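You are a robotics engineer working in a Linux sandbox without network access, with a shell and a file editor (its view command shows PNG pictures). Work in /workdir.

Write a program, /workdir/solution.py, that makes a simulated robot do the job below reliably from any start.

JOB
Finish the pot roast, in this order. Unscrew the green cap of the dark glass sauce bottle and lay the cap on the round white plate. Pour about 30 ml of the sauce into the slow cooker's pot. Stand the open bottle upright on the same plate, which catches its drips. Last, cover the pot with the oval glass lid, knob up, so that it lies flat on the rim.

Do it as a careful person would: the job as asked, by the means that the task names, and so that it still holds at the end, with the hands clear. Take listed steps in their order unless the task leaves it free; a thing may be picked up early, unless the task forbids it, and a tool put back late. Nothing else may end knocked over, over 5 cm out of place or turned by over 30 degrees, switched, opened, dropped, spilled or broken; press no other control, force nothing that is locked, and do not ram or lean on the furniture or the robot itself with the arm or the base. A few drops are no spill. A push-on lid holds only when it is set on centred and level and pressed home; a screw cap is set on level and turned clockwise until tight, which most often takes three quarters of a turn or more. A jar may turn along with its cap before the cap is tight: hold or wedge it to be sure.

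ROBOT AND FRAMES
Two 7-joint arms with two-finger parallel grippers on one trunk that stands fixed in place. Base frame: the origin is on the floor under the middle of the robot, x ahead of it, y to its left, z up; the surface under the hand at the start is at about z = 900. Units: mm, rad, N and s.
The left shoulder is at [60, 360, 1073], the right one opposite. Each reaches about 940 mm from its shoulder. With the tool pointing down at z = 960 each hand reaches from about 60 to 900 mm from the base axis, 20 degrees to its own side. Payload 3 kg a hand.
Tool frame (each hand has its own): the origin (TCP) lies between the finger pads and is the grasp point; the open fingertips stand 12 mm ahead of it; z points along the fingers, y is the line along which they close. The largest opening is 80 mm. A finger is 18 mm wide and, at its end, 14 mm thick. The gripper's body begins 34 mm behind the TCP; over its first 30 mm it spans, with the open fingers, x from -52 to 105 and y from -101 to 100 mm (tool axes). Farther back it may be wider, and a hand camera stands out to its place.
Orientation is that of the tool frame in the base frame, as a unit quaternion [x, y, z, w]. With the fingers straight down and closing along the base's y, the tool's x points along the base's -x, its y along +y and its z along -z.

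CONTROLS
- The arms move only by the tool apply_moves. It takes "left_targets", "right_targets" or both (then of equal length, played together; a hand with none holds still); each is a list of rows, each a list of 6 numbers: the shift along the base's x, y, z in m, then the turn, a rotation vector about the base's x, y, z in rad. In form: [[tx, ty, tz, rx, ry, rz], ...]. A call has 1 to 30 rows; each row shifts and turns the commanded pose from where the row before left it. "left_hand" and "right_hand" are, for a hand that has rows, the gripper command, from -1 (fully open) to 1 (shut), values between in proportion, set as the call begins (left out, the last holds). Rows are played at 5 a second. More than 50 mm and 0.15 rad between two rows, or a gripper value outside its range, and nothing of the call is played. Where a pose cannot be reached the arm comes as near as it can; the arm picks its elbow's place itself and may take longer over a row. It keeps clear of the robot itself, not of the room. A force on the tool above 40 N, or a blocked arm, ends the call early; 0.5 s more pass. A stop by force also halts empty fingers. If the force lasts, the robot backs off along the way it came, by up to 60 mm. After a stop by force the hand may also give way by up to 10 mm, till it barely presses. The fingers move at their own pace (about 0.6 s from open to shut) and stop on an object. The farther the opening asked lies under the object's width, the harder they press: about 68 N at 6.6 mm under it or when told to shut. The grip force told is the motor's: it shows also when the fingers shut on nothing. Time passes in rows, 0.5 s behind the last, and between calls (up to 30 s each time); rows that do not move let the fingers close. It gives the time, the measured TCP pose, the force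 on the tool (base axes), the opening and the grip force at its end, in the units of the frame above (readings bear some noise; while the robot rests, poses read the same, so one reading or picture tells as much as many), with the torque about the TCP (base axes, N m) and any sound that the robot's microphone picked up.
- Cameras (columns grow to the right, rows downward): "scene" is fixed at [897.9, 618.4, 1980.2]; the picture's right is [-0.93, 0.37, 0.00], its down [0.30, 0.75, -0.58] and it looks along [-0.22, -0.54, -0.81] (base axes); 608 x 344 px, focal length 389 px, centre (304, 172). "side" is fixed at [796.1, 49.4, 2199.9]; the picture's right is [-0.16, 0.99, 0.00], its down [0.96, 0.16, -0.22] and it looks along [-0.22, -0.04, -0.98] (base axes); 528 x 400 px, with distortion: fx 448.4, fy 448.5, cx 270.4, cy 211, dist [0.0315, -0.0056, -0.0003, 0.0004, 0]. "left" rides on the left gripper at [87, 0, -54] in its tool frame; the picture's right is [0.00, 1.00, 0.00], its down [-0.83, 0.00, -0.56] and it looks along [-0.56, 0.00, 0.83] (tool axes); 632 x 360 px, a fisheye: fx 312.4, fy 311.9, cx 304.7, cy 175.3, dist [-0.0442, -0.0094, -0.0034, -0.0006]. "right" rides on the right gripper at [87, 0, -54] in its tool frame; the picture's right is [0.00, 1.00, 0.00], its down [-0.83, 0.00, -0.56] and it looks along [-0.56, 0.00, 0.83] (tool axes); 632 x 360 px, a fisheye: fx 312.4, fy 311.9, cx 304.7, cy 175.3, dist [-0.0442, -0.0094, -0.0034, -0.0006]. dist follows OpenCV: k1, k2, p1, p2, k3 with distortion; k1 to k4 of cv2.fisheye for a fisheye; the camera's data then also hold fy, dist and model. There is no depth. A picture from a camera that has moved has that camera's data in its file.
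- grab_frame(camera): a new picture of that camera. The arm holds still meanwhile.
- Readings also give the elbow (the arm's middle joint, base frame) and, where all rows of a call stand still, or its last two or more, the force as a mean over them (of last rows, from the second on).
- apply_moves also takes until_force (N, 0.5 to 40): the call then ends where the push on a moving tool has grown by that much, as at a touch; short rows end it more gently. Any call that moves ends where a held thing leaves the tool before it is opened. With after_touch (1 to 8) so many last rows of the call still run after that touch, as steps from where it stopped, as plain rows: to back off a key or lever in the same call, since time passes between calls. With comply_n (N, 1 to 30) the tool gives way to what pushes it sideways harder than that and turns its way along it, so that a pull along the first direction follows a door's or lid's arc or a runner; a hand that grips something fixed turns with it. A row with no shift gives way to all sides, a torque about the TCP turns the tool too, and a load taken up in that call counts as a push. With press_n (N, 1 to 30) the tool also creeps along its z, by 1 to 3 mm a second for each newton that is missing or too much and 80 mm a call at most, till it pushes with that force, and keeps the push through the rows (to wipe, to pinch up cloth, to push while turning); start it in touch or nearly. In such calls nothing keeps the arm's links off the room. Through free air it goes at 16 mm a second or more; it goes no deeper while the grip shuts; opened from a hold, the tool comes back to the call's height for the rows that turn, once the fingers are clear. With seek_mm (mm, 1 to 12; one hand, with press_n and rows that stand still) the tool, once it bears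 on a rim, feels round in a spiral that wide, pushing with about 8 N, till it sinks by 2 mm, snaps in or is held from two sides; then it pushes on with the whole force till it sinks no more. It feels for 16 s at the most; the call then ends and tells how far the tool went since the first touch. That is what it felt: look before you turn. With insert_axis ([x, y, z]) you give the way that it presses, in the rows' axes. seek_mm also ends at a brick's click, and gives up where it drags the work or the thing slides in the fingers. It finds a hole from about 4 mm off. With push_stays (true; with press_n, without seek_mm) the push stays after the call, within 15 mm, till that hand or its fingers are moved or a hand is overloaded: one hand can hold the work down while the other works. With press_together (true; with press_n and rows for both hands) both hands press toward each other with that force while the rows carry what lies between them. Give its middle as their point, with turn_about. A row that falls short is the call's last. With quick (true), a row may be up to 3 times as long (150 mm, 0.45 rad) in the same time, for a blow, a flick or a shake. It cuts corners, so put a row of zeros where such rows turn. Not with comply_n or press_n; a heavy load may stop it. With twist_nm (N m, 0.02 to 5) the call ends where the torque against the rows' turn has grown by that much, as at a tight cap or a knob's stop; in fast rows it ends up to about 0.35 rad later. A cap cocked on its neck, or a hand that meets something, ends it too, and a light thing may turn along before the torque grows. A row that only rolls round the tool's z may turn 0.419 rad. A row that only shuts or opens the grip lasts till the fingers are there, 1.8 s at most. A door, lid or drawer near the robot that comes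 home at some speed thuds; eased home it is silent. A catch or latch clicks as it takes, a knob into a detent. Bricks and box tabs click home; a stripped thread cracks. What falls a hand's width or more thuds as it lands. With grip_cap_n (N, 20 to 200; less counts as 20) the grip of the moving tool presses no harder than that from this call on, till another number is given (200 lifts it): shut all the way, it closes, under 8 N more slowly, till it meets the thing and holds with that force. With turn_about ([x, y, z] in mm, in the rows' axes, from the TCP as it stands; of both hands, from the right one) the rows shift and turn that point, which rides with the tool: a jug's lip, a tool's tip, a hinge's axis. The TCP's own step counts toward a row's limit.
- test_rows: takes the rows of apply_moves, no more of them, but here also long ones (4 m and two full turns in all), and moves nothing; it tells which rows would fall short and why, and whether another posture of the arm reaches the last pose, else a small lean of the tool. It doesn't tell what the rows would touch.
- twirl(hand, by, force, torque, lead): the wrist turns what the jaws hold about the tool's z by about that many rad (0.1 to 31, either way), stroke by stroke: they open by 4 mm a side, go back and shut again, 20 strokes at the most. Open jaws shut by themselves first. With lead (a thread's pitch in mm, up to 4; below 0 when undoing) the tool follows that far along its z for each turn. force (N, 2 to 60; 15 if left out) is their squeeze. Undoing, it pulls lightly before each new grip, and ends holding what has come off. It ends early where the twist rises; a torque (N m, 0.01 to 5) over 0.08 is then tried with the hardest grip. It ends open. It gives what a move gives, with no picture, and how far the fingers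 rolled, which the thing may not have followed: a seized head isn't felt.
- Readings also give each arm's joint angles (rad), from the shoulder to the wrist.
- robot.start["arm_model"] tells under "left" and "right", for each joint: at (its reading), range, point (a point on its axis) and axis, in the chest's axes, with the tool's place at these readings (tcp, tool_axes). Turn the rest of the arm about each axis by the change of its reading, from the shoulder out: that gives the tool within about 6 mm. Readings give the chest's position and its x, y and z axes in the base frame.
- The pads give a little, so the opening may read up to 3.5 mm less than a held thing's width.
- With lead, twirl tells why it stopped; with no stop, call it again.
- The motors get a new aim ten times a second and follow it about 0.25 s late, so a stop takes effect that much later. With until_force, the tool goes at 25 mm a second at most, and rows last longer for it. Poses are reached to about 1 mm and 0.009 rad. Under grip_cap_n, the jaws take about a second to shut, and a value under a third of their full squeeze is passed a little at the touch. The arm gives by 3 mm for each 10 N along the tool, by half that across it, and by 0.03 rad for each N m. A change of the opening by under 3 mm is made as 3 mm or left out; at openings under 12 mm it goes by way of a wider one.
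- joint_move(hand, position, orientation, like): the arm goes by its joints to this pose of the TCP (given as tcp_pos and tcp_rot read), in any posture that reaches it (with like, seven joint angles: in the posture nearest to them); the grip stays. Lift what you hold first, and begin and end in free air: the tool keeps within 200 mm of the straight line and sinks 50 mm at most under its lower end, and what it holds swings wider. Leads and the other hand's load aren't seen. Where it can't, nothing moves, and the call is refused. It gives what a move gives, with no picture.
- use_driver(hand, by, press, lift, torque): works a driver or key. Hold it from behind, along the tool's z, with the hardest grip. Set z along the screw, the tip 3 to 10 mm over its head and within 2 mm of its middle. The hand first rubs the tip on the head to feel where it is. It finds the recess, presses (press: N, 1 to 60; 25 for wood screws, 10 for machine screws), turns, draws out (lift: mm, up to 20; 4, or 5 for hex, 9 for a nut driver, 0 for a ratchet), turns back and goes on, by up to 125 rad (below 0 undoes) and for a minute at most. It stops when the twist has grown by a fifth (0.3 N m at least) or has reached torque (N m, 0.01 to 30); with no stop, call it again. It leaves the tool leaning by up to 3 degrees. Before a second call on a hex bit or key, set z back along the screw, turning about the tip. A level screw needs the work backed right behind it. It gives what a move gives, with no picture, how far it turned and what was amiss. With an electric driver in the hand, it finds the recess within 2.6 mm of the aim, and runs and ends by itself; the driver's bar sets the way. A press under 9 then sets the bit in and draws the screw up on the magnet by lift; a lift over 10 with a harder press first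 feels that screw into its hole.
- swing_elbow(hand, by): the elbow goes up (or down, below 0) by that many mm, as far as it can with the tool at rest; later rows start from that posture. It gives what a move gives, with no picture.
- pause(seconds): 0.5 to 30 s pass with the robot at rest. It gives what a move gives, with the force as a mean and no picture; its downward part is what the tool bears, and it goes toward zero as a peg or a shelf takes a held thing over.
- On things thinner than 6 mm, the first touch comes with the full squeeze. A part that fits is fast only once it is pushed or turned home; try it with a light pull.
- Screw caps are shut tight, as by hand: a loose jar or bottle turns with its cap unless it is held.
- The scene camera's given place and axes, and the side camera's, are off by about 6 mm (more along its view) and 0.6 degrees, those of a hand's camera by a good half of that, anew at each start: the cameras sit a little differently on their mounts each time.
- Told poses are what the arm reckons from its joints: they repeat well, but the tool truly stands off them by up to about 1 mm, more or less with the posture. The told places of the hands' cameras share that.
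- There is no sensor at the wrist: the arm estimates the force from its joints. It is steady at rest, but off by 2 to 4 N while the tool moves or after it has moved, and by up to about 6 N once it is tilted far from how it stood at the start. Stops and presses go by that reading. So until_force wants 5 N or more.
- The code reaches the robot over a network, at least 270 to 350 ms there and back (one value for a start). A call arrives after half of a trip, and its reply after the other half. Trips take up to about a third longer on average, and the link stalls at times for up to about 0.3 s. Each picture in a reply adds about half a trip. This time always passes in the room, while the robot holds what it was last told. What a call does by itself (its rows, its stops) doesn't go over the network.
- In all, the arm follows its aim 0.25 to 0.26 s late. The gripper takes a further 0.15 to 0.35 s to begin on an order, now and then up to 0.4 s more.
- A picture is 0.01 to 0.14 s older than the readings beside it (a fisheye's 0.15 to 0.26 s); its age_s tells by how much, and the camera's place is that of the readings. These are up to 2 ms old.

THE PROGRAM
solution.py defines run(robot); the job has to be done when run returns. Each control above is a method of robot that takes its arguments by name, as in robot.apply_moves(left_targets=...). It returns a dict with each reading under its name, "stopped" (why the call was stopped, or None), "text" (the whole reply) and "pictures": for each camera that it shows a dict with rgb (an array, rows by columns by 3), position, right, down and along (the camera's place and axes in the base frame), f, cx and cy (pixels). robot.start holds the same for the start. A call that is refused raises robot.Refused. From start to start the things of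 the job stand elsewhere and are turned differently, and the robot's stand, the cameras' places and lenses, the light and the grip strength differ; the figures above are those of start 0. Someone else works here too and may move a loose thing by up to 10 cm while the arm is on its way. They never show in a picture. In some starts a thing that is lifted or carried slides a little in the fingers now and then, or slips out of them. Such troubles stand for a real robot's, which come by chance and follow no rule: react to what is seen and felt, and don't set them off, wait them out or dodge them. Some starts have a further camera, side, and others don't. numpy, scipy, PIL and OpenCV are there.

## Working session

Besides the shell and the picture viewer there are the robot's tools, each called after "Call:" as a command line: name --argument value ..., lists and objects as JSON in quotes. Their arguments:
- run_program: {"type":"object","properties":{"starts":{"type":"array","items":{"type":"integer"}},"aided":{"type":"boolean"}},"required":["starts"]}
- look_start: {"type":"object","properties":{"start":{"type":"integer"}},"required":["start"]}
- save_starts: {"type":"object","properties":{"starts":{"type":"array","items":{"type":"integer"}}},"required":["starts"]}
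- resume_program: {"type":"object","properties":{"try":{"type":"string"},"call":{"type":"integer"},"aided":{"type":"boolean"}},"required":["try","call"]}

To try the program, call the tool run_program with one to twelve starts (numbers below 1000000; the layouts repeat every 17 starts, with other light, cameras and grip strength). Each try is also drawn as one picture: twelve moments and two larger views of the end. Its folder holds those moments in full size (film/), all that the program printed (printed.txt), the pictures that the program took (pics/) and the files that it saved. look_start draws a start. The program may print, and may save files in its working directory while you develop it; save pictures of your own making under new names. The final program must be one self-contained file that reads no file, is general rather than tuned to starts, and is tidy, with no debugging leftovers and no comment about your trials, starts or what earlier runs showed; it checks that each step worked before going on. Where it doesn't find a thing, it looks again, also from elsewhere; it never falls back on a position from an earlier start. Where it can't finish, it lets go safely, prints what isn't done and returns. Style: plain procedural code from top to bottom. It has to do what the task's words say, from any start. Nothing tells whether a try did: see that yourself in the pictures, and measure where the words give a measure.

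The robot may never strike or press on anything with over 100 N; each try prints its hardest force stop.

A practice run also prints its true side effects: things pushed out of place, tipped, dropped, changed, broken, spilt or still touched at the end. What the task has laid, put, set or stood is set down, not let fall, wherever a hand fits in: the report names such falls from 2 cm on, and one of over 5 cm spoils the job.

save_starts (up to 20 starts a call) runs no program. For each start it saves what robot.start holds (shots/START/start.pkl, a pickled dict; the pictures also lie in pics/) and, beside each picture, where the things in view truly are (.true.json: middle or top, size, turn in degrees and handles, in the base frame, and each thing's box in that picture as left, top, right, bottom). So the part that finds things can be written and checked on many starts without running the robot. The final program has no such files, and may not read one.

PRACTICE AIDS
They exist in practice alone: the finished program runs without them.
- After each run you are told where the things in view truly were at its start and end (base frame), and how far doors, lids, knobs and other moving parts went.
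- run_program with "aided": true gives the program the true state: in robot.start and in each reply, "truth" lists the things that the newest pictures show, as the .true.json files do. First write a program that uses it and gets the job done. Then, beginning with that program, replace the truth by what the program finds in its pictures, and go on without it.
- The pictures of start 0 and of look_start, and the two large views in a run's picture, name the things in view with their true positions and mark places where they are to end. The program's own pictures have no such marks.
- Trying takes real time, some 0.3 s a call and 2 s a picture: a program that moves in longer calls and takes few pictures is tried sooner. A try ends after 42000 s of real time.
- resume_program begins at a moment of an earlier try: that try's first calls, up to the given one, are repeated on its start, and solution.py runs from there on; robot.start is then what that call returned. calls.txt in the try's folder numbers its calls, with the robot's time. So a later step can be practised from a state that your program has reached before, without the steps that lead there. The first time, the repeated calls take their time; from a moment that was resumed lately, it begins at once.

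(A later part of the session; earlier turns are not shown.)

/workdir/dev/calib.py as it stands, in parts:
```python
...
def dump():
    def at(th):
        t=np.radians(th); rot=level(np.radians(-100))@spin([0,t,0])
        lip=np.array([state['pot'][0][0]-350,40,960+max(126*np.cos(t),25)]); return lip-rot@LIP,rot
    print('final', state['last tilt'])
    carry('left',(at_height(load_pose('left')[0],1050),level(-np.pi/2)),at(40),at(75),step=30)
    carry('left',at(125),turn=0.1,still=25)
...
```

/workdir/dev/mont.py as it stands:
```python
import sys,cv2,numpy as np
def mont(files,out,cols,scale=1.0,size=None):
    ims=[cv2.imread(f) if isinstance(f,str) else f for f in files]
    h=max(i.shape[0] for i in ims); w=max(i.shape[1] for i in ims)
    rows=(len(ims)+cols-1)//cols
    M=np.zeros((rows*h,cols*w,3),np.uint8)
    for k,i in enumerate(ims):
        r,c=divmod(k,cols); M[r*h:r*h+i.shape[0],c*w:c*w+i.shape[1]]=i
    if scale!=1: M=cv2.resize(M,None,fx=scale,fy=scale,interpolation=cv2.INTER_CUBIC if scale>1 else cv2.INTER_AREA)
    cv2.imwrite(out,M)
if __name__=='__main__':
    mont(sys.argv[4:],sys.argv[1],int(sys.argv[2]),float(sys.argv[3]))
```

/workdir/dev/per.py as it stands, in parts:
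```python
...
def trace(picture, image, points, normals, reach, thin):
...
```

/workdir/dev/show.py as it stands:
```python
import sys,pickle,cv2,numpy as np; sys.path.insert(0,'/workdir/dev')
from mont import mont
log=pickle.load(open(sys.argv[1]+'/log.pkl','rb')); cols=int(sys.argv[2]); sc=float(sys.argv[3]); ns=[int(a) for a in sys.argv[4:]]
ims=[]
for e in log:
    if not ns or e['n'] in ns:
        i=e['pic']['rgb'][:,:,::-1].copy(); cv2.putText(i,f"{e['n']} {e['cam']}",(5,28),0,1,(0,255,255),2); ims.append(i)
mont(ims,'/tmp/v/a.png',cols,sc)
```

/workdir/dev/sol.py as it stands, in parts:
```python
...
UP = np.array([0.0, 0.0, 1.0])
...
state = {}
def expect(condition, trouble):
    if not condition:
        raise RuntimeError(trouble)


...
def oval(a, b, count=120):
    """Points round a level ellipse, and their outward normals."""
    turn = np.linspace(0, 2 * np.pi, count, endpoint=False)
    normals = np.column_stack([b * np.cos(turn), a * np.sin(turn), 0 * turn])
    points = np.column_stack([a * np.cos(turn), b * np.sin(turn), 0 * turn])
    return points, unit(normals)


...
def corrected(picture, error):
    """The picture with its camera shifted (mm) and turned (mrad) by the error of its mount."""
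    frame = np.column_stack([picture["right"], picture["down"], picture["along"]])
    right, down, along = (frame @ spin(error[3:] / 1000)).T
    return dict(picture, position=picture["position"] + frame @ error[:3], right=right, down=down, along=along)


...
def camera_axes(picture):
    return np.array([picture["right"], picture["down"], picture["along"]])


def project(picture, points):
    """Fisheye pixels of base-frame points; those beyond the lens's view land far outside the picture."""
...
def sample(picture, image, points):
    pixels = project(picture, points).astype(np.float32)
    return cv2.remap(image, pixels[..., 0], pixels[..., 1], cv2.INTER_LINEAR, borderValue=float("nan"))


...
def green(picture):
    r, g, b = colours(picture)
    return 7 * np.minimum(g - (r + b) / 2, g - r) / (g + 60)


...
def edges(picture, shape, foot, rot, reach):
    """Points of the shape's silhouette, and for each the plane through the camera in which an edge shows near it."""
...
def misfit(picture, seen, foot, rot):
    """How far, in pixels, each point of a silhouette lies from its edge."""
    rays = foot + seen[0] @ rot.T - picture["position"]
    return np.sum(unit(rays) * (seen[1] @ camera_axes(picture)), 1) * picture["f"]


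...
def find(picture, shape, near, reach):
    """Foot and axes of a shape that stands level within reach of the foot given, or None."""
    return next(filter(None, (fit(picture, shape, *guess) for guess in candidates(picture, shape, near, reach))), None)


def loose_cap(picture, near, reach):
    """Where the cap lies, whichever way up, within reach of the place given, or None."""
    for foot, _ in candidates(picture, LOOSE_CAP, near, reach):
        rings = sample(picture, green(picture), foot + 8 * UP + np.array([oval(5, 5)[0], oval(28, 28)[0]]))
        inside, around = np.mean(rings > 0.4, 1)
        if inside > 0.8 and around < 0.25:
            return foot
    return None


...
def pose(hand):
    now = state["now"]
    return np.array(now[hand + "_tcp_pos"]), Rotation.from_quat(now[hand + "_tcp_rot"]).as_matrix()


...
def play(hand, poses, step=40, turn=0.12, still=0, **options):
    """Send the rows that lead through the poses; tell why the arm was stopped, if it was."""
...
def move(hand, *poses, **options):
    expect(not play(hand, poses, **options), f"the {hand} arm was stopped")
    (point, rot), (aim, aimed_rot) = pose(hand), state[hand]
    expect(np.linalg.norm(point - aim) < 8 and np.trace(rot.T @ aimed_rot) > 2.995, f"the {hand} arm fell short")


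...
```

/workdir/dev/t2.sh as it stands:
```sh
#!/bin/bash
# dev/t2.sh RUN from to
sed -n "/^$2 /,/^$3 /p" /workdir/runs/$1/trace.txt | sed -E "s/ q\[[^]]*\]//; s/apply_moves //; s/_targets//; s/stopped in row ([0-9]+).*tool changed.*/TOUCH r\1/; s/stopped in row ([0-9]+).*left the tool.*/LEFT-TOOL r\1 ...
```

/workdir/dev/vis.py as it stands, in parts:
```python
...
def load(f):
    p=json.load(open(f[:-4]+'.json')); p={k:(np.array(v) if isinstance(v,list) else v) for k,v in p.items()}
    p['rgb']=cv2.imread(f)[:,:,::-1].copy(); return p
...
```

```bash
cd /workdir; python3 dev/show.py runs/025_start19 2 1.0 87 90 99 146; dev/t2.sh 025_start19 146 221 200 | grep -v pic | head -70;  grep -E "^(15[5-9]|19[0-9]) " runs/025_start19/trace.txt | grep -oE "^[0-9]+|q\[[^]]*\]" | paste -s | fold -w 200
```

```text
# Trying to lay the cap on the plate: the cap is no longer where it lay
147 266.7 right: 2 right_hand: -0.25 r [375.4 -197.7 1072.7] F[-2.3 -1.6 1.2] gap 50/0  
148 268.7 right: 6 r [374.4 -197.7 1151] F[-0.8 -0.4 -0.6] gap 50/0  
149 269.8 right: 1 r [374.6 -197.8 1166.8] F[-0.6 0.2 -0.6] gap 50/0.1  
150 273.4 right: 14 r [430.9 -498.8 1336.8] F[-0.1 -0.4 0.5] gap 50/0.2  
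151 275.2 right: 4 r [500.6 -424.3 1366.1] F[-0.2 -1.5 0.7] gap 50/0  
# find_cap [ 373.9 -202.5  906. ]
153 276.9 right: 2 right_hand: -0.25 r [500.6 -424.4 1366.1] F[-0.5 -1.1 0.9] gap 50/0.1  
154 280.8 right: 15 r [374.8 -196.8 1071.8] F[-1.1 -1.1 1.4] gap 50/0  
# Trying to lay the cap on the plate: the cap is no longer where it lay
156 282.5 right: 2 right_hand: -0.25 r [374.9 -196.8 1072] F[-0.8 -1 1.3] gap 50/0.2  
157 284.6 right: 6 r [374.6 -196.6 1150] F[-0.3 -0.7 1.1] gap 50/0  
158 285.6 right: 1 r [374.2 -196.5 1166.2] F[-1.1 -1.2 0.9] gap 50/0  
159 289.2 right: 14 r [430.6 -497.1 1335.9] F[0.2 0.5 1.3] gap 50/0  
# While freeing the right hand: the right arm fell short
161 291 right: 2 right_hand: -0.25 r [430.5 -497.4 1335.6] F[-0.2 -0.2 1.2] gap 50/0.2  
162 292 right: 1 r [430.5 -497.5 1335.6] F[-0.3 0 1.1] gap 50/0.1  
163 297.5 left: 30 until_force: 6 l [379.3 82.7 967.4] F[-2.1 -2.3 3.3] gap 45/62.7 TOUCH r23
164 299.5 left: 2 left_hand: -1 l [379.3 82.7 967.4] F[-2 -2.7 3.1] gap 80/0.1  
165 301.4 left: 5 l [378.9 152.9 975.7] F[-1.7 -3.1 2.3] gap 80/0.1  
166 303.4 left: 6 l [378.8 202.6 1169.4] F[-2.3 -3 1.8] gap 80/0  
167 304.9 left: 3 l [429.2 250.6 1260.3] F[-1.8 -2.7 0.4] gap 80/0  
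168 309.8 joint_move hand: left l [430 503.6 1340.5] F[-1.6 -1.2 -1.4] gap 80/0.1  
169 310.8 left: 1 l [429.9 503.6 1340.3] F[-1.6 -1.2 -1.5] gap 80/0  
170 315.2 right: 17 r [369.2 88 1151.3] F[-0.8 -1.2 1.2] gap 50/0.1  
172 317.7 right: 6 r [371.4 83.1 1151.6] F[-1.2 -0.6 -0.1] gap 50/0.2  
174 320.3 right: 6 r [370.9 83 1229.4] F[-1.7 0 1] gap 50/0.1  
175 321.4 right: 1 r [370.9 83 1229.2] F[-1.8 0 1.1] gap 50/0.1  
176 325.3 right: 15 r [429.8 -499.5 1334.5] F[-1.1 -1.2 1.4] gap 50/0  
# find_bottle [378.6  81.  903. ]
177 326.6 left: 2 left_hand: -1 l [430 503.7 1340.1] F[0.4 -1.1 0.3] gap 80/0  
178 331.5 joint_move hand: left l [430.1 180.5 1260.1] F[-2.5 -2.8 3.1] gap 80/0  
179 333.9 left: 8 l [378.5 191.4 1095.4] F[-2.4 -2.2 3.5] gap 80/0  
181 336.1 left: 4 l [378.8 159.8 985.7] F[-2.8 -2.5 3.7] gap 80/0  
183 338.4 left: 5 l [378.9 84.7 970.4] F[-1.5 -1.7 2.1] gap 80/0.1  
# neck_in_hand [42.9 -1.1  1. ]
185 340 left: 1 l [379.9 83.7 966.8] F[-1.6 -2.3 2.8] gap 80/0.1  
186 341.9 left: 2 left_hand: 1 grip_cap_n: 200 l [379.9 83.8 966.9] F[-1.5 -2.3 3.2] gap 45/65.2  
# neck_in_hand [46.2 -0.2  0.4]
188 344 left: 4 l [379.3 84 991.3] F[-1.8 -2.9 0] gap 45/65.3  
# neck_in_hand [46.1 -0.5  0.5]
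190 346.4 left: 5 l [379.3 30.7 970.1] F[-1.4 -3.3 0] gap 45/65.3  
191 348.2 left: 5 l [379.1 82.8 991] F[-0.6 -3 -0.1] gap 45/65  
192 349.9 right: 4 r [499.7 -423.8 1364.9] F[-0.9 -0.3 1.2] gap 50/0  
# Trying to lay the cap on the plate: the right arm fell short
194 351.6 right: 2 right_hand: -0.25 r [499.5 -424.3 1364.9] F[-0.8 -0.6 0.7] gap 50/0  
195 353 right: 3 r [429.6 -498.2 1334.8] F[-1.5 0.6 0.8] gap 50/0  
196 354.8 right: 4 r [499 -424.4 1364.1] F[-0.2 -1.1 1.6] gap 50/0  
# Trying to lay the cap on the plate: the right arm fell short
198 356.6 right: 2 right_hand: -0.25 r [499 -424.2 1364.2] F[0 -0.7 1.7] gap 50/0.1  
199 358.8 right: 3 r [431.1 -497.5 1334.3] F[-1.5 -1 0.3] gap 50/0.1  
# While freeing the right hand: the right arm fell short
201 361.2 right: 2 right_hand: -0.25 r [429.4 -498.8 1334.5] F[-1 -1.6 0.1] gap 50/0.1  
202 362.3 right: 1 r [429.4 -498.8 1334.5] F[-1.2 -1.5 0.2] gap 50/0  
203 364.1 right: 4 r [499.1 -424.5 1365] F[-0.4 -1.6 0.6] gap 50/0  
# find_cap [ 373.9 -202.5  906. ]
205 365.8 right: 2 right_hand: -0.25 r [499.1 -424.5 1365] F[-0.3 -1.5 0.6] gap 50/0.1  
206 369.8 right: 15 r [373.1 -196.4 1070.4] F[-0.7 -2.3 1.2] gap 50/0.1  
# Trying to lay the cap on the plate: the right arm fell short
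208 371.5 right: 2 right_hand: -0.25 r [373.2 -196.5 1070.6] F[-0.7 -2.3 1.3] gap 50/0  
209 373.6 right: 6 r [373.1 -196.8 1148.5] F[-1.5 -0.7 0.2] gap 50/0.1  
210 374.6 right: 1 r [373 -196.4 1164.7] F[-0.8 -1.3 1.2] gap 50/0  
211 378.2 right: 14 r [429.7 -497.2 1334] F[-0.6 -1 1.3] gap 50/0.1  
# While freeing the right hand: the right arm fell short
213 380 right: 2 right_hand: -0.25 r [429.7 -497.5 1333.8] F[-1.5 -1 1.1] gap 50/0  
214 381 right: 1 r [429.7 -497.4 1333.8] F[-1.5 -1.1 1.2] gap 50/0.1  
# While freeing the right hand: the right arm fell short
216 387 left: 30 until_force: 6 l [379.1 82.2 966.6] F[-0.2 -2 3.2] gap 45/65 TOUCH r23
217 388.6 left: 2 left_hand: -1 l [379 82.2 966.6] F[-0.5 -2 3] gap 80/0.1  
218 390.5 left: 5 l [379.4 152.3 974.9] F[-3 -4.9 1.7] gap 80/0.1  
155	156	q[0.71, -0.62, -0.21, 2.65, -0.14, 1.11, 0.6]	157	q[0.72, -0.67, -0.19, 2.48, -0.13, 1.32, 0.6]	158	q[0.72, -0.67, -0.19, 2.44, -0.12, 1.36, 0.6]	159	q[1.06, -0.83, -
0.76, 1.78, -0.58, 1.96, -1.32]	190	q[0.03, 0.07, 0.37, 2.72, 1.94, 1.41, 0.33]	191	q[-0.05, -0.05, 0.29, 2.79, 1.8, 1.49, 0.4]	192	q[1.15, -0.5, -0.87, 1.55, -0.4, 1.9, -1.36]	
193	194	q[1.15, -0.5, -0.87, 1.56, -0.4, 1.9, -1.36]	195	q[0.97, -0.78, -0.74, 1.79, -0.53, 1.92, -1.37]	196	q[1.16, -0.51, -0.87, 1.56, -0.41, 1.9, -1.35]	197	198	q[1.16, 
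-0.51, -0.87, 1.56, -0.41, 1.9, -1.35]	199	q[0.98, -0.78, -0.74, 1.79, -0.53, 1.92, -1.37]
```

View /tmp/v/a.png

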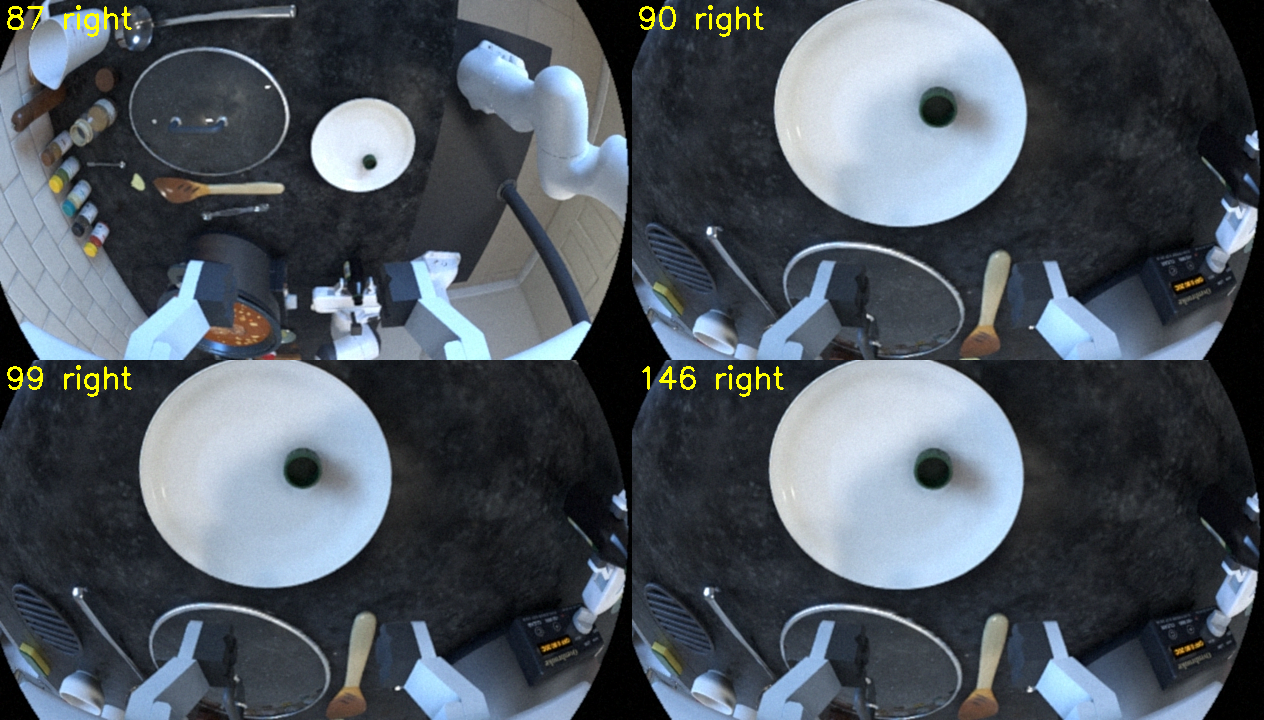

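```bash
cd /workdir; cat dev/data.py; cat > /tmp/t1.py <<'E'
import sys,pickle,glob; sys.path.insert(0,'/workdir/dev')
import numpy as np, sol, cv2
from scipy.spatial.transform import Rotation as R
log=pickle.load(open('/workdir/runs/025_start19/log.pkl','rb'))
print(log[0].keys())
ref=None
for e in log:
    if e['cam']=='right' and abs(e['pic']['position'][2]-1424)<12 and e['n']>80:
        A=sol.camera_axes(e['pic'])
        if ref is None: ref=A
        print(e['n'],np.round(e['pic']['position'],1),np.round(R.from_matrix(A.T@ref).as_rotvec(),4))
E
OMP_NUM_THREADS=1 python3 /tmp/t1.py
```

```text
import pickle,json,glob,numpy as np
def fix(p): return {k:(np.array(v) if isinstance(v,list) else v) for k,v in p.items()}
def shots():
    for d in sorted(glob.glob('/workdir/shots/*'),key=lambda s:int(s.split('/')[-1])):
        s=int(d.split('/')[-1]); D=pickle.load(open(d+'/start.pkl','rb')); T={}
        for f in glob.glob(d+'/pics/*.true.json'):
            for t in json.load(open(f))['things']: T[t['name']]=t
        yield s,{c:fix(p) for c,p in D['pictures'].items()},T
def log(r):
    L=pickle.load(open(f'/workdir/runs/{r}/log.pkl','rb')); T={}
    for e in L:
        T.update(e['truth']); e['all']=dict(T); e['pic']=fix(e['pic'])
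    return L
def C(t): return np.array(t.get('centre',t.get('top')),float)
dict_keys(['n', 'cam', 'pic', 'truth', 'state', 'mount'])
87 [ 501.1 -516.2 1422.9] [ 0.  0. -0.]
96 [ 501.  -514.3 1423.4] [-0.0029  0.0023  0.0003]
134 [ 501.1 -513.3 1421. ] [-0.0035 -0.0025 -0.0047]
143 [ 500.9 -511.6 1420.3] [-0.0024 -0.0022 -0.0043]
152 [ 501.  -510.9 1419.6] [-0.0065  0.0003 -0.0017]
204 [ 498.5 -511.2 1418.2] [-0.002  -0.0021 -0.009 ]
```

```bash
cd /workdir; cat > /tmp/t2.py <<'E'
import sys,pickle,glob; sys.path.insert(0,'/workdir/dev')
import numpy as np, sol, cv2, data
from mont import mont
ims=[];rows=[]
for r in sorted(glob.glob('runs/*/log.pkl')):
    r=r.split('/')[1]
    if int(r[:3])<12: continue
    try: L=data.log(r)
    except Exception as ex: continue
    for e in L:
        if e['cam']!='right': continue
        c=[t for n,t in e['truth'].items() if n.startswith('bottle') ]
        if not c: continue
        c=c[0]; p=data.C(c)
        if p[2]>925: continue
        tilt=c.get('tilt_deg',c.get('tilt',None))
        pic=sol.corrected(e['pic'],np.array(e['mount']['right'])) if isinstance(e.get('mount'),dict) else e['pic']
        px=sol.project(pic,p)
        if not(20<px[0]<610 and 20<px[1]<340): continue
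        rows.append((r,e['n'],pic,p,c))
print(len(rows)); print(rows[-1][4])
pickle.dump(rows,open('/tmp/caps.pkl','wb'))
E
OMP_NUM_THREADS=1 timeout 500 python3 /tmp/t2.py
```

```text
211
{'name': 'bottle cap', 'centre': [434.0, -164.0, 920.0], 'size': [28.0, 28.0, 16.0], 'yaw': 178.0, 'tilt': 90, 'foot_top_z': [906.0, 934.0]}
```

```bash
cd /workdir; cat > /tmp/t3.py <<'E'
import sys,pickle,glob; sys.path.insert(0,'/workdir/dev')
import numpy as np, sol, cv2, data
from mont import mont
rows=pickle.load(open('/tmp/caps.pkl','rb'))
ims=[]
sol.state['calibrated']=True
for r,n,pic,p,c in rows:
    z0=c['foot_top_z'][0]
    f=sol.loose_cap(pic,np.array([p[0]+7,p[1]-5,906. if z0>903 else 900.]),25)
    d=np.linalg.norm(pic['position']-p)
    if c['tilt']>10 or f is None:
        rings=[np.nanmean(sol.sample(pic,sol.green(pic),np.array([p[0],p[1],z0+8])+np.array([sol.oval(q,q)[0]]))>0.4) for q in (5,8,11,13,28)]
        print(r,n,c['tilt'],z0,round(d),None if f is None else np.round(f[:2]-p[:2],1),np.round(rings,2))
        px=sol.project(pic,p).astype(int); w=int(40*312/d)
        im=cv2.getRectSubPix(pic['rgb'][:,:,::-1].copy(),(2*w,2*w),(float(px[0]),float(px[1])))
        g=cv2.getRectSubPix((np.clip(sol.green(pic),0,1)*255).astype(np.uint8),(2*w,2*w),(float(px[0]),float(px[1])))
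        im=cv2.resize(np.hstack([im,cv2.cvtColor(g,cv2.COLOR_GRAY2BGR)]),(240,120)); cv2.putText(im,f"{r[:3]}_{r[9:]} {n}",(2,12),0,0.45,(0,0,255),1); ims.append(im)
mont(ims,'/tmp/v/a.png',6,1.0)
E
OMP_NUM_THREADS=1 timeout 500 python3 /tmp/t3.py
```

```text
015_start3 117 0 906.0 307 None [0.38 0.42 0.44 0.44 0.03]
020_start13 210 0 906.0 334 None [0.   0.   0.   0.   0.17]
020_start13 229 0 906.0 335 None [0.   0.   0.   0.   0.18]
020_start14 206 0 906.0 334 None [0.   0.   0.   0.   0.19]
020_start15 222 0 906.0 334 None [0.18 0.28 0.08 0.   0.05]
020_start15 241 0 906.0 336 None [0.28 0.31 0.1  0.02 0.03]
020_start15 243 0 906.0 334 None [0.38 0.44 0.4  0.36 0.06]
020_start15 260 0 906.0 337 None [0.35 0.35 0.09 0.   0.05]
020_start15 262 0 906.0 335 None [0.32 0.41 0.38 0.33 0.06]
020_start15 279 0 906.0 338 None [0.42 0.46 0.11 0.03 0.03]
020_start15 281 0 906.0 336 None [0.33 0.42 0.38 0.32 0.06]
020_start15 298 0 906.0 339 None [0.52 0.53 0.14 0.06 0.03]
020_start15 300 0 906.0 337 None [0.31 0.4  0.37 0.33 0.05]
020_start6 210 0 906.0 334 None [0.   0.   0.   0.   0.21]
024_start29 224 0 906.0 334 None [0.   0.   0.   0.   0.22]
024_start29 226 0 906.0 332 None [0.79 0.83 0.55 0.44 0.05]
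024_start31 201 0 906.0 335 None [0.   0.   0.   0.   0.19]
024_start32 282 0 906.0 333 None [0. 0. 0. 0. 0.]
024_start32 284 0 906.0 331 None [0.43 0.71 0.57 0.56 0.05]
024_start33 220 0 906.0 334 None [0. 0. 0. 0. 0.]
024_start33 222 0 906.0 332 None [0.7  0.61 0.56 0.54 0.06]
025_start19 87 180 906.0 611 [2.  2.5] [1.   1.   0.77 0.44 0.  ]
025_start19 90 180 906.0 232 None [0.   0.42 1.   0.94 0.  ]
025_start19 96 180 906.0 611 [2.  2.5] [1.   1.   0.69 0.46 0.  ]
025_start19 99 180 906.0 232 None [0.09 0.56 1.   0.92 0.  ]
025_start19 112 180 906.0 420 [-0.5 -2.5] [1.   1.   1.   0.74 0.  ]
025_start19 134 180 906.0 608 [2.  2.5] [1.   1.   0.67 0.54 0.  ]
025_start19 137 180 906.0 229 None [0.   0.68 1.   0.92 0.  ]
025_start19 143 180 906.0 607 [2. 0.] [1.   1.   0.73 0.5  0.  ]
025_start19 146 180 906.0 228 None [0.1  0.58 1.   0.93 0.  ]
025_start19 152 180 906.0 606 [2.  2.5] [1.   1.   0.77 0.54 0.  ]
025_start19 155 180 906.0 228 None [0.1  0.75 1.   1.   0.  ]
025_start19 171 180 906.0 421 [-0.5 -2.5] [1.   1.   1.   0.74 0.  ]
025_start19 204 180 906.0 604 [2. 0.] [1.   1.   0.78 0.43 0.  ]
025_start35 271 0 906.0 333 None [0.   0.   0.   0.   0.22]
025_start37 256 0 906.0 332 None [0.29 0.22 0.17 0.15 0.08]
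025_start37 258 0 906.0 331 None [0.49 0.26 0.22 0.29 0.07]
025_start38 345 0 906.0 333 None [0.   0.   0.18 0.23 0.  ]
025_start38 347 0 906.0 331 None [0.41 0.26 0.42 0.44 0.05]
025_start39 344 0 906.0 335 None [0.  0.  0.  0.  0.2]
025_start39 346 0 906.0 332 None [0.57 0.53 0.51 0.48 0.07]
025_start40 87 90 904.0 607 [-0.5  0. ] [1.   1.   0.82 0.52 0.  ]
025_start40 90 90 904.0 226 [-0.5  2.5] [1.   1.   0.84 0.51 0.  ]
025_start40 92 90 904.0 138 [-0.5  2.5] [0.96 0.98 1.   0.8  0.  ]
025_start40 105 90 906.0 617 [-0.5  2.5] [1.   1.   1.   0.68 0.  ]
025_start40 107 90 906.0 618 [-0.5  0. ] [1.   1.   1.   0.84 0.  ]
025_start40 161 90 906.0 618 [-0.5  2.5] [1.   1.   1.   0.68 0.  ]
025_start40 163 90 906.0 618 [-0.5  2.5] [1.   1.   1.   0.82 0.  ]
025_start40 183 90 906.0 351 [-3.  0.] [1.  1.  1.  0.6 0. ]
025_start40 185 90 906.0 328 [-3.  -2.5] [1.   0.88 0.72 0.52 0.  ]
025_start40 191 90 906.0 351 [-3.  0.] [1.   1.   1.   0.61 0.  ]
025_start40 193 90 906.0 328 [-3.  -2.5] [1.   1.   0.71 0.55 0.  ]
025_start40 215 90 906.0 618 [-0.5  2.5] [1.   1.   0.98 0.75 0.  ]
025_start40 287 90 906.0 326 None [0.   0.27 0.3  0.2  0.12]
025_start40 289 90 906.0 326 None [0.2  0.35 0.23 0.09 0.1 ]
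```

View /tmp/v/a.png

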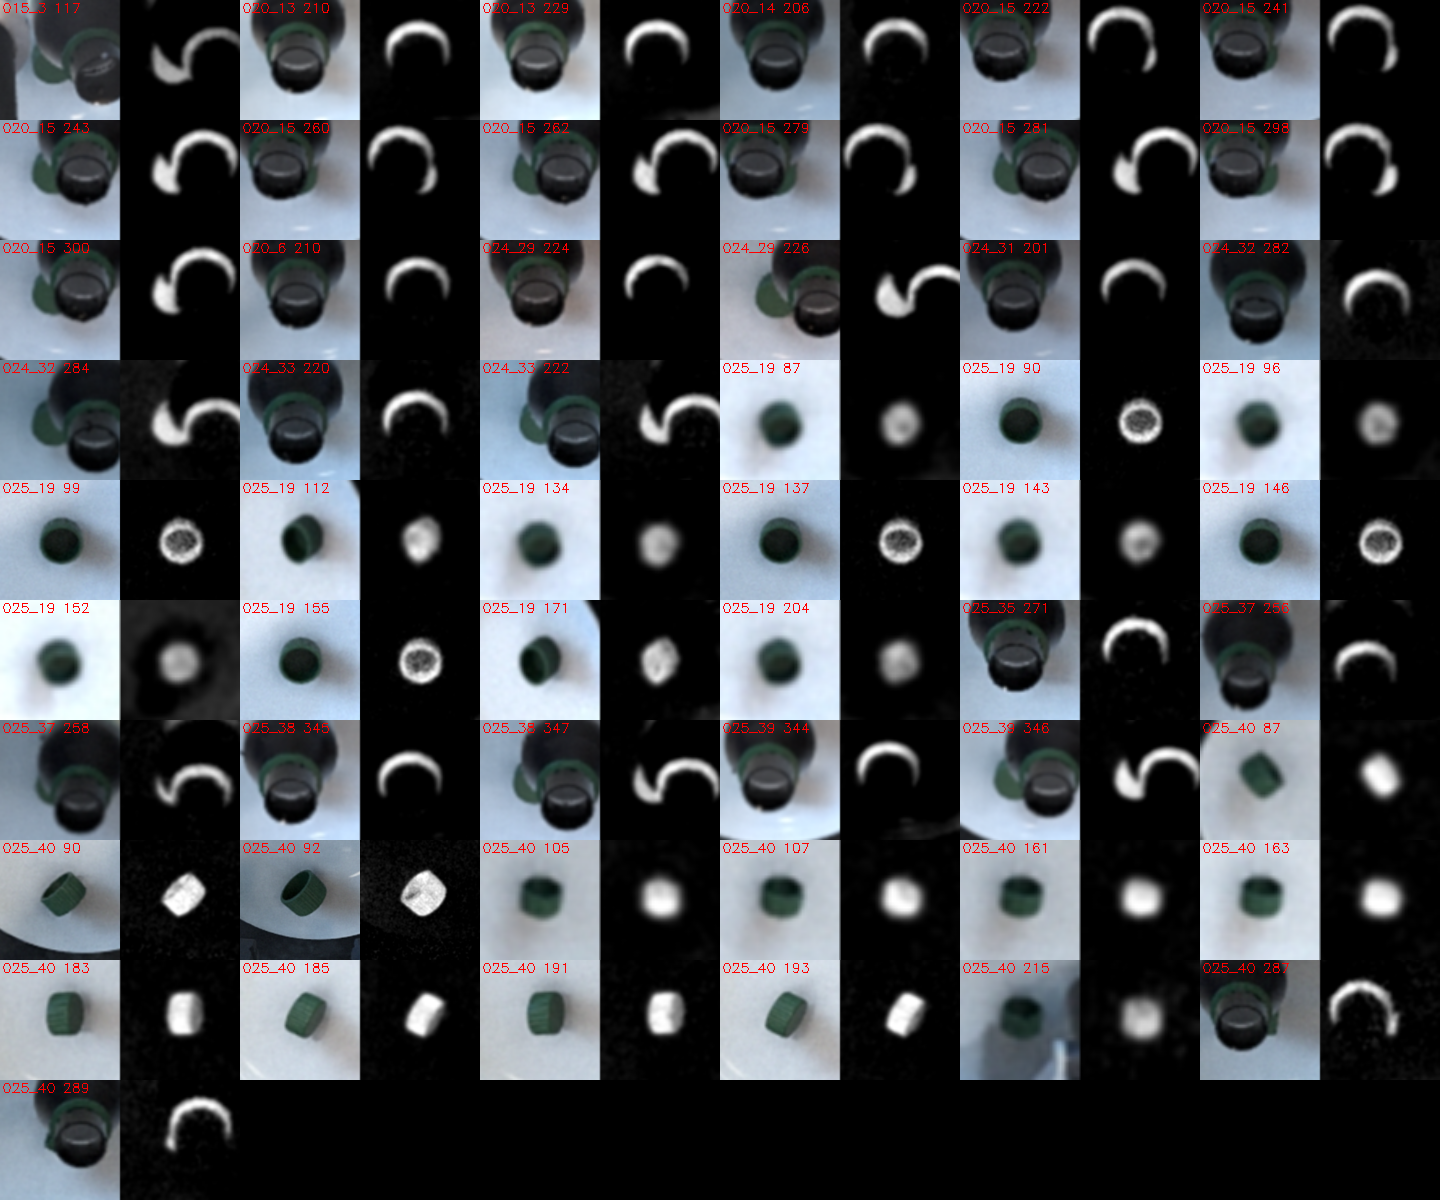

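```bash
cd /workdir; python3 - <<'E'
p='dev/sol.py'; s=open(p).read()
old='''        rings = sample(picture, green(picture), foot + 8 * UP + np.array([oval(5, 5)[0], oval(28, 28)[0]]))
        inside, around = np.mean(rings > 0.4, 1)
        if inside > 0.8 and around < 0.25:
'''
new='''        rings = sample(picture, green(picture), foot + 8 * UP + np.array([oval(r, r)[0] for r in (5, 11, 28)]))
        middle, wall, around = np.mean(rings > 0.4, 1)
        if max(middle, wall) > 0.8 and around < 0.25:
'''
assert old in s; s=s.replace(old,new)
old='''    expect(not play(hand, poses, **options), f"the {hand} arm was stopped")
    (point, rot), (aim, aimed_rot) = pose(hand), state[hand]
    expect(np.linalg.norm(point - aim) < 8 and np.trace(rot.T @ aimed_rot) > 2.995, f"the {hand} arm fell short")
'''
new='''    """Go through the poses. Rows are relative, so an arm that ends off its aim is reckoned from where it is."""
    expect(not play(hand, poses, **options), f"the {hand} arm was stopped")
    (point, rot), (aim, aimed_rot) = pose(hand), state[hand]
    off = np.linalg.norm(point - aim)
    arrived = off < 8 and np.trace(rot.T @ aimed_rot) > 2.995
    if not arrived or (off > 2.5 and hand not in state["loads"]):
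        state[hand] = point, rot
    expect(arrived, f"the {hand} arm fell short")
'''
assert old in s; s=s.replace(old,new)
open(p,'w').write(s)
E
OMP_NUM_THREADS=1 timeout 500 python3 /tmp/t3.py | grep 025_start19; cat runs/025_start39/printed.txt; dev/t2.sh 025_start39 186 241 190
```

```text
025_start19 87 180 906.0 611 [2.  2.5] [1.   1.   0.77 0.44 0.  ]
025_start19 90 180 906.0 232 [2. 0.] [0.   0.42 1.   0.94 0.  ]
025_start19 96 180 906.0 611 [2.  2.5] [1.   1.   0.69 0.46 0.  ]
025_start19 99 180 906.0 232 [2. 0.] [0.09 0.56 1.   0.92 0.  ]
025_start19 112 180 906.0 420 [-0.5 -2.5] [1.   1.   1.   0.74 0.  ]
025_start19 134 180 906.0 608 [2.  2.5] [1.   1.   0.67 0.54 0.  ]
025_start19 137 180 906.0 229 [2. 0.] [0.   0.68 1.   0.92 0.  ]
025_start19 143 180 906.0 607 [2. 0.] [1.   1.   0.73 0.5  0.  ]
025_start19 146 180 906.0 228 [2. 0.] [0.1  0.58 1.   0.93 0.  ]
025_start19 152 180 906.0 606 [2.  2.5] [1.   1.   0.77 0.54 0.  ]
025_start19 155 180 906.0 228 [2. 0.] [0.1  0.75 1.   1.   0.  ]
025_start19 171 180 906.0 421 [-0.5 -2.5] [1.   1.   1.   0.74 0.  ]
025_start19 204 180 906.0 604 [2. 0.] [1.   1.   0.78 0.43 0.  ]
72 INJECT liftoff
76 Trying to unscrew the cap: the cap is not in the right hand's grip
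168 INJECT stand
172 Trying to stand the bottle on the plate: the bottle is not in the left hand's grip
206 Trying to stand the bottle on the plate: the bottle is no longer where it was
239 Trying to stand the bottle on the plate: the bottle is no longer where it was
349 Done
186 317.9 right: 15 r [408.5 -45 1156.8] F[-1 -0.9 0.3] gap 50.1/0.1  
187 pic right [(B [419 -45 963] -72 0) (P [415 -251 910] -145 0) (L [742 -296 938] -2 0) (C [465 -250 914] 90 0)]
188 320.5 right: 6 r [410.2 -50.1 1156.6] F[-0.9 -1.3 1] gap 50.1/0  
189 pic right [(B [419 -45 963] -72 0) (P [415 -251 910] -145 0) (L [742 -296 938] -2 0) (C [465 -250 914] 90 0)]
190 323.1 right: 6 r [409.5 -49.9 1234.6] F[-1 -2.3 1] gap 50.1/0  
191 324.2 right: 1 r [409.3 -49.8 1234.9] F[-0.9 -1.8 0.7] gap 50.1/0  
192 327.5 right: 12 r [428.3 -504.9 1340.9] F[-1.3 -1.4 0.7] gap 50.1/0.1  
# find_bottle [417.7 -45.7 903. ]
193 328.5 left: 1 l [430 504.2 1340.4] F[-1.5 -0.3 0.5] gap 80/0.1  
194 332.4 right: 15 r [408 -45.4 1156.6] F[-1.2 -0.5 0.5] gap 50.1/0  
195 pic right [(B [419 -45 963] -72 0) (P [415 -251 910] -145 0) (L [742 -296 938] -2 0) (C [465 -250 914] 90 0)]
196 335 right: 6 r [409.7 -50.9 1156.6] F[-0.9 -0.6 -0.4] gap 50.1/0  
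197 pic right [(B [419 -45 963] -72 0) (P [415 -251 910] -145 0) (L [742 -296 938] -2 0) (C [465 -250 914] 90 0)]
198 337.6 right: 6 r [409.6 -51.3 1234.5] F[-0.9 -1.7 0.1] gap 50.1/0.1  
199 338.7 right: 1 r [409.4 -51.2 1234.5] F[-0.9 -1.7 0.2] gap 50.1/0  
200 341.9 right: 12 r [428.4 -505.9 1340.7] F[0 -0.8 1.3] gap 50.1/0  
# find_bottle [418.  -45.7 903. ]
201 343.2 left: 2 left_hand: -1 l [430.1 503.9 1340.3] F[0.3 0 0.8] gap 80/0  
202 348.1 joint_move hand: left l [429.9 179.9 1260.1] F[-2.6 -3.3 0.4] gap 80/0  
203 350.9 left: 10 l [418.2 64.3 1095.2] F[-2.9 -3.4 0.9] gap 80/0  
204 pic left [(B [419 -45 963] -72 0) (P [415 -251 910] -145 0) (L [742 -296 938] -2 0)]
205 353.2 left: 4 l [419 32.8 985.4] F[-2.6 -4.1 0.4] gap 80/0.1  
206 pic left [(B [419 -45 963] -72 0) (P [415 -251 910] -145 0) (L [742 -296 938] -2 0) (C [465 -250 914] 90 0)]
# Trying to stand the bottle on the plate: the bottle is no longer where it was
207 355.1 right: 2 right_hand: -0.25 r [428.5 -505.5 1340.3] F[-1 -2.3 0.8] gap 50.1/0.1  
208 356.2 right: 1 r [428.5 -505.5 1340.3] F[-0.9 -2.4 0.8] gap 50.1/0  
209 357.5 left: 2 left_hand: -1 l [419.3 32.9 985.1] F[-2.8 -4 0.1] gap 80/0.1  
210 359.4 left: 5 l [420 102.8 993.6] F[-2.4 -4.6 -0.8] gap 80/0.1  
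211 361.4 left: 5 l [419.2 152.5 1170.4] F[-2.6 -3.7 1] gap 80/0  
212 363.2 left: 4 l [429.7 251 1260.3] F[-2.9 -3.5 -0.4] gap 80/0.1  
213 368.2 joint_move hand: left l [429.4 504.2 1339.9] F[0.2 -1.5 0.2] gap 80/0  
214 370 right: 4 r [498.8 -431.5 1370.2] F[-1.5 -1.2 -0.1] gap 50.1/0.2  
215 pic right [(B [419 -45 963] -72 0) (P [415 -251 910] -145 0) (L [742 -296 938] -2 0)]
216 371.8 right: 2 r [498.9 -431.5 1370] F[-1.4 -1.2 -0.2] gap 50.1/0  
217 pic right [(B [419 -45 963] -72 0) (P [415 -251 910] -145 0) (L [742 -296 938] -2 0)]
# find_cap [ 465.  -248.6  906. ]
218 373.4 left: 1 l [430.2 503.8 1339.9] F[-0.3 0.4 -0.8] gap 80/0.2  
219 377.3 right: 15 r [408 -46.5 1157.4] F[-1.2 -1.3 0.8] gap 50.1/0.1  
220 pic right [(B [419 -45 963] -72 0) (P [415 -251 910] -145 0) (L [742 -296 938] -2 0) (C [465 -250 914] 90 0)]
221 379.9 right: 6 r [409.5 -51.2 1157.8] F[-1.4 -1.8 1.1] gap 50.1/0  
222 pic right [(B [419 -45 963] -72 0) (P [415 -251 910] -145 0) (L [742 -296 938] -2 0) (C [465 -250 914] 90 0)]
223 382.6 right: 6 r [408.7 -51.3 1235.3] F[-0.9 -1.2 0.1] gap 50.1/0.1  
224 383.6 right: 1 r [408.6 -51.2 1235.5] F[-0.8 -1.1 0.5] gap 50.1/0.1  
225 387.1 right: 12 r [428.1 -506.3 1341.2] F[-0.4 -0.6 0.9] gap 50.1/0  
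# find_bottle [417.8 -45.5 903. ]
226 388.2 left: 1 l [430.1 504 1339.9] F[-0.3 -1 1.4] gap 80/0  
227 392.1 right: 15 r [407.1 -47.1 1158.3] F[-0.2 -1.3 1.6] gap 50.1/0.1  
228 pic right [(B [419 -45 963] -72 0) (P [415 -251 910] -145 0) (L [742 -296 938] -2 0) (C [465 -250 914] 90 0)]
229 394.8 right: 6 r [408.8 -52.3 1157.6] F[-1.2 -1.5 0.4] gap 50.1/0.1  
230 pic right [(B [419 -45 963] -72 0) (P [415 -251 910] -145 0) (L [742 -296 938] -2 0) (C [465 -250 914] 90 0)]
231 397.4 right: 6 r [409.1 -52.3 1235.7] F[-0.8 -1.4 -0.9] gap 50.1/0  
232 398.4 right: 1 r [409 -52.3 1235.6] F[-0.9 -1.4 -0.9] gap 50.1/0.1  
233 401.7 right: 12 r [427.4 -507.3 1341.6] F[-1.5 -0.1 1.1] gap 50.1/0.1  
# find_bottle [417.6 -45.5 903. ]
234 403 left: 2 left_hand: -1 l [430.2 503.8 1339.8] F[-1.4 0.1 0] gap 80/0.1  
235 408 joint_move hand: left l [430.1 180 1259.9] F[-3.3 -3.8 0] gap 80/0.1  
236 410.9 left: 10 l [417.6 64.2 1094.9] F[-2.1 -3.5 -0.4] gap 80/0.1  
237 pic left [(B [419 -45 963] -72 0) (P [415 -251 910] -145 0) (L [742 -296 938] -2 0)]
238 413 left: 4 l [418.6 31.7 985] F[-2.1 -3.1 0.1] gap 80/0  
239 pic left [(B [419 -45 963] -72 0) (P [415 -251 910] -145 0) (L [742 -296 938] -2 0) (C [465 -250 914] 90 0)]
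# Trying to stand the bottle on the plate: the bottle is no longer where it was
240 414.9 right: 2 right_hand: -0.25 r [427.8 -506.8 1341.9] F[-2 -2.4 0.4] gap 50.1/0  
241 416 right: 1 r [427.8 -506.8 1341.9] F[-2 -2.4 0.5] gap 50.1/0.1  
```

```bash
cd /workdir; cat > /tmp/t4.py <<'E'
import sys,pickle,glob; sys.path.insert(0,'/workdir/dev')
import numpy as np, sol, cv2, data
from mont import mont
L=data.log('025_start39'); sol.state['calibrated']=True
ims=[]
for e in L:
    if e['n'] in (204,206,237,239) or (e['cam']=='left' and 260<e['n']<275):
        pic=sol.corrected(e['pic'],np.array(e['mount']['left']))
        foot=np.array([418.,-45.7,903.])
        f=sol.find(pic,sol.OPENED,foot,20); g=sol.fit(pic,sol.OPENED,foot)
        print(e['n'],f and np.round(f[0],1),g and np.round(g[0],1))
        im=pic['rgb'][:,:,::-1].copy()
        for z in (903,900):
            pts=sol.project(pic,np.array([419,-45.,z+sol.COLLAR])+sol.oval(13.8,13.8,30)[0])
            for p in pts: cv2.circle(im,tuple(p.astype(int)),1,(0,0,255) if z==903 else (0,255,255),-1)
        c=sol.project(pic,np.array([419,-45.,1012])); 
        cr=cv2.getRectSubPix(im,(160,120),(float(c[0]),float(c[1])))
        gr=cv2.getRectSubPix((np.clip(sol.green(pic),0,1)*255).astype(np.uint8),(160,120),(float(c[0]),float(c[1])))
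        ims.append(cv2.resize(np.hstack([cr,cv2.cvtColor(gr,8)]),None,fx=2,fy=2))
        for reach in (8,5,3):
            seen=sol.edges(pic,sol.OPENED,np.array([419,-45.,903]),np.eye(3),reach); m=sol.misfit(pic,seen,np.array([419,-45.,903]),np.eye(3)); print('   ',reach,len(m),np.round(np.percentile(m,[10,50,90]),1))
mont(ims,'/tmp/v/a.png',2,1.0)
E
OMP_NUM_THREADS=1 timeout 500 python3 /tmp/t4.py
```

```text
Traceback (most recent call last):
  File "/tmp/t4.py", line 8, in <module>
    pic=sol.corrected(e['pic'],np.array(e['mount']['left']))
                                        ~~~~~~~~~~^^^^^^^^
IndexError: only integers, slices (`:`), ellipsis (`...`), numpy.newaxis (`None`) and integer or boolean arrays are valid indices
```

View /tmp/v/a.png

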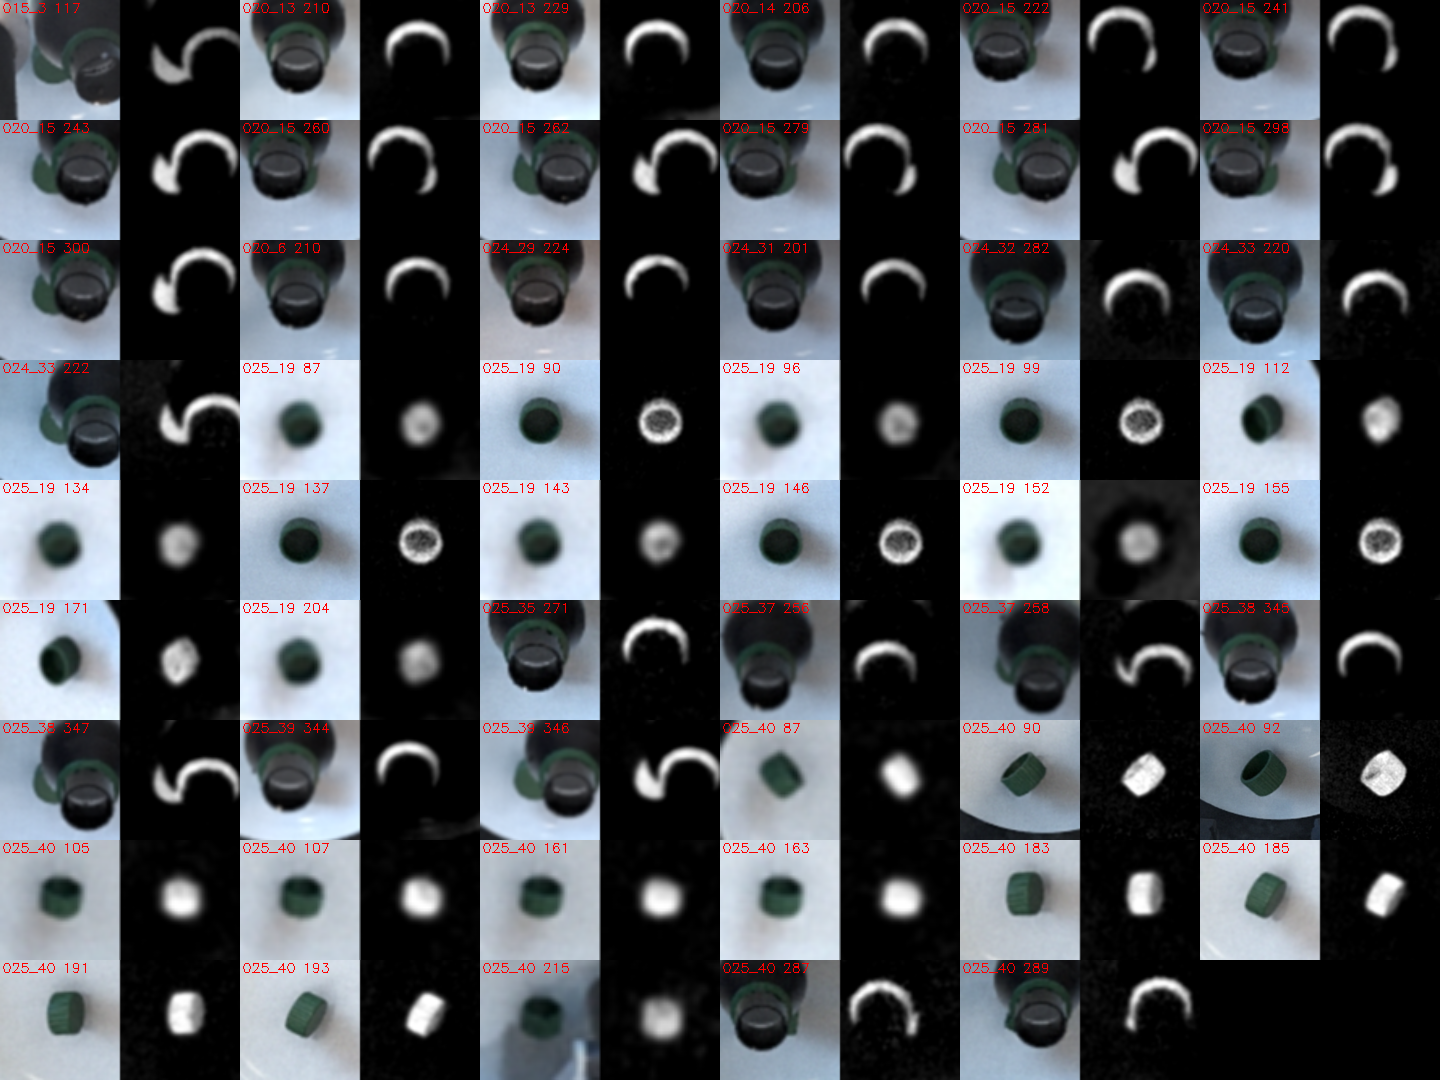

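```bash
cd /workdir; sed -i "s/np.array(e\['mount'\]\['left'\])/np.array(e['mount'])/" /tmp/t4.py; OMP_NUM_THREADS=1 timeout 500 python3 /tmp/t4.py
```

```text
204 [419.6 -42.7 903. ] [419.5 -42.7 903. ]
    8 80 [-2.7 -2.1 -0. ]
    5 80 [-2.7 -2.1 -0. ]
    3 80 [-2.7 -2.1 -0. ]
206 None [419.5 -41.  903. ]
    8 67 [-14.7  -5.   17. ]
    5 55 [-7.5 -4.7 -2.3]
    3 52 [-5.7 -4.8 -1.9]
237 [419.4 -42.7 903. ] [419.3 -42.8 903. ]
    8 82 [-2.8 -2.  -0.7]
    5 82 [-2.8 -2.  -0.7]
    3 82 [-2.8 -2.  -0.7]
239 None None
    8 67 [-14.   -4.2  16.5]
    5 56 [-8.6 -3.9 -1.5]
    3 52 [-5.6 -4.1 -1.8]
270 [419.1 -42.8 903. ] [419.2 -42.7 903. ]
    8 81 [-2.8 -2.1 -0.7]
    5 81 [-2.8 -2.1 -0.7]
    3 81 [-2.8 -2.1 -0.7]
272 [419.7 -41.9 903. ] [419.6 -42.  903. ]
    8 70 [-13.5  -3.4  16.2]
    5 58 [-8.7 -3.8 -2. ]
    3 56 [-6.4 -3.4 -1.8]
274 [419.1 -43.9 903. ] [419.1 -43.9 903. ]
    8 69 [-4.5 -2.6 -1. ]
    5 69 [-4.8 -2.9 -1.2]
    3 69 [-4.7 -2.8 -1.2]
```

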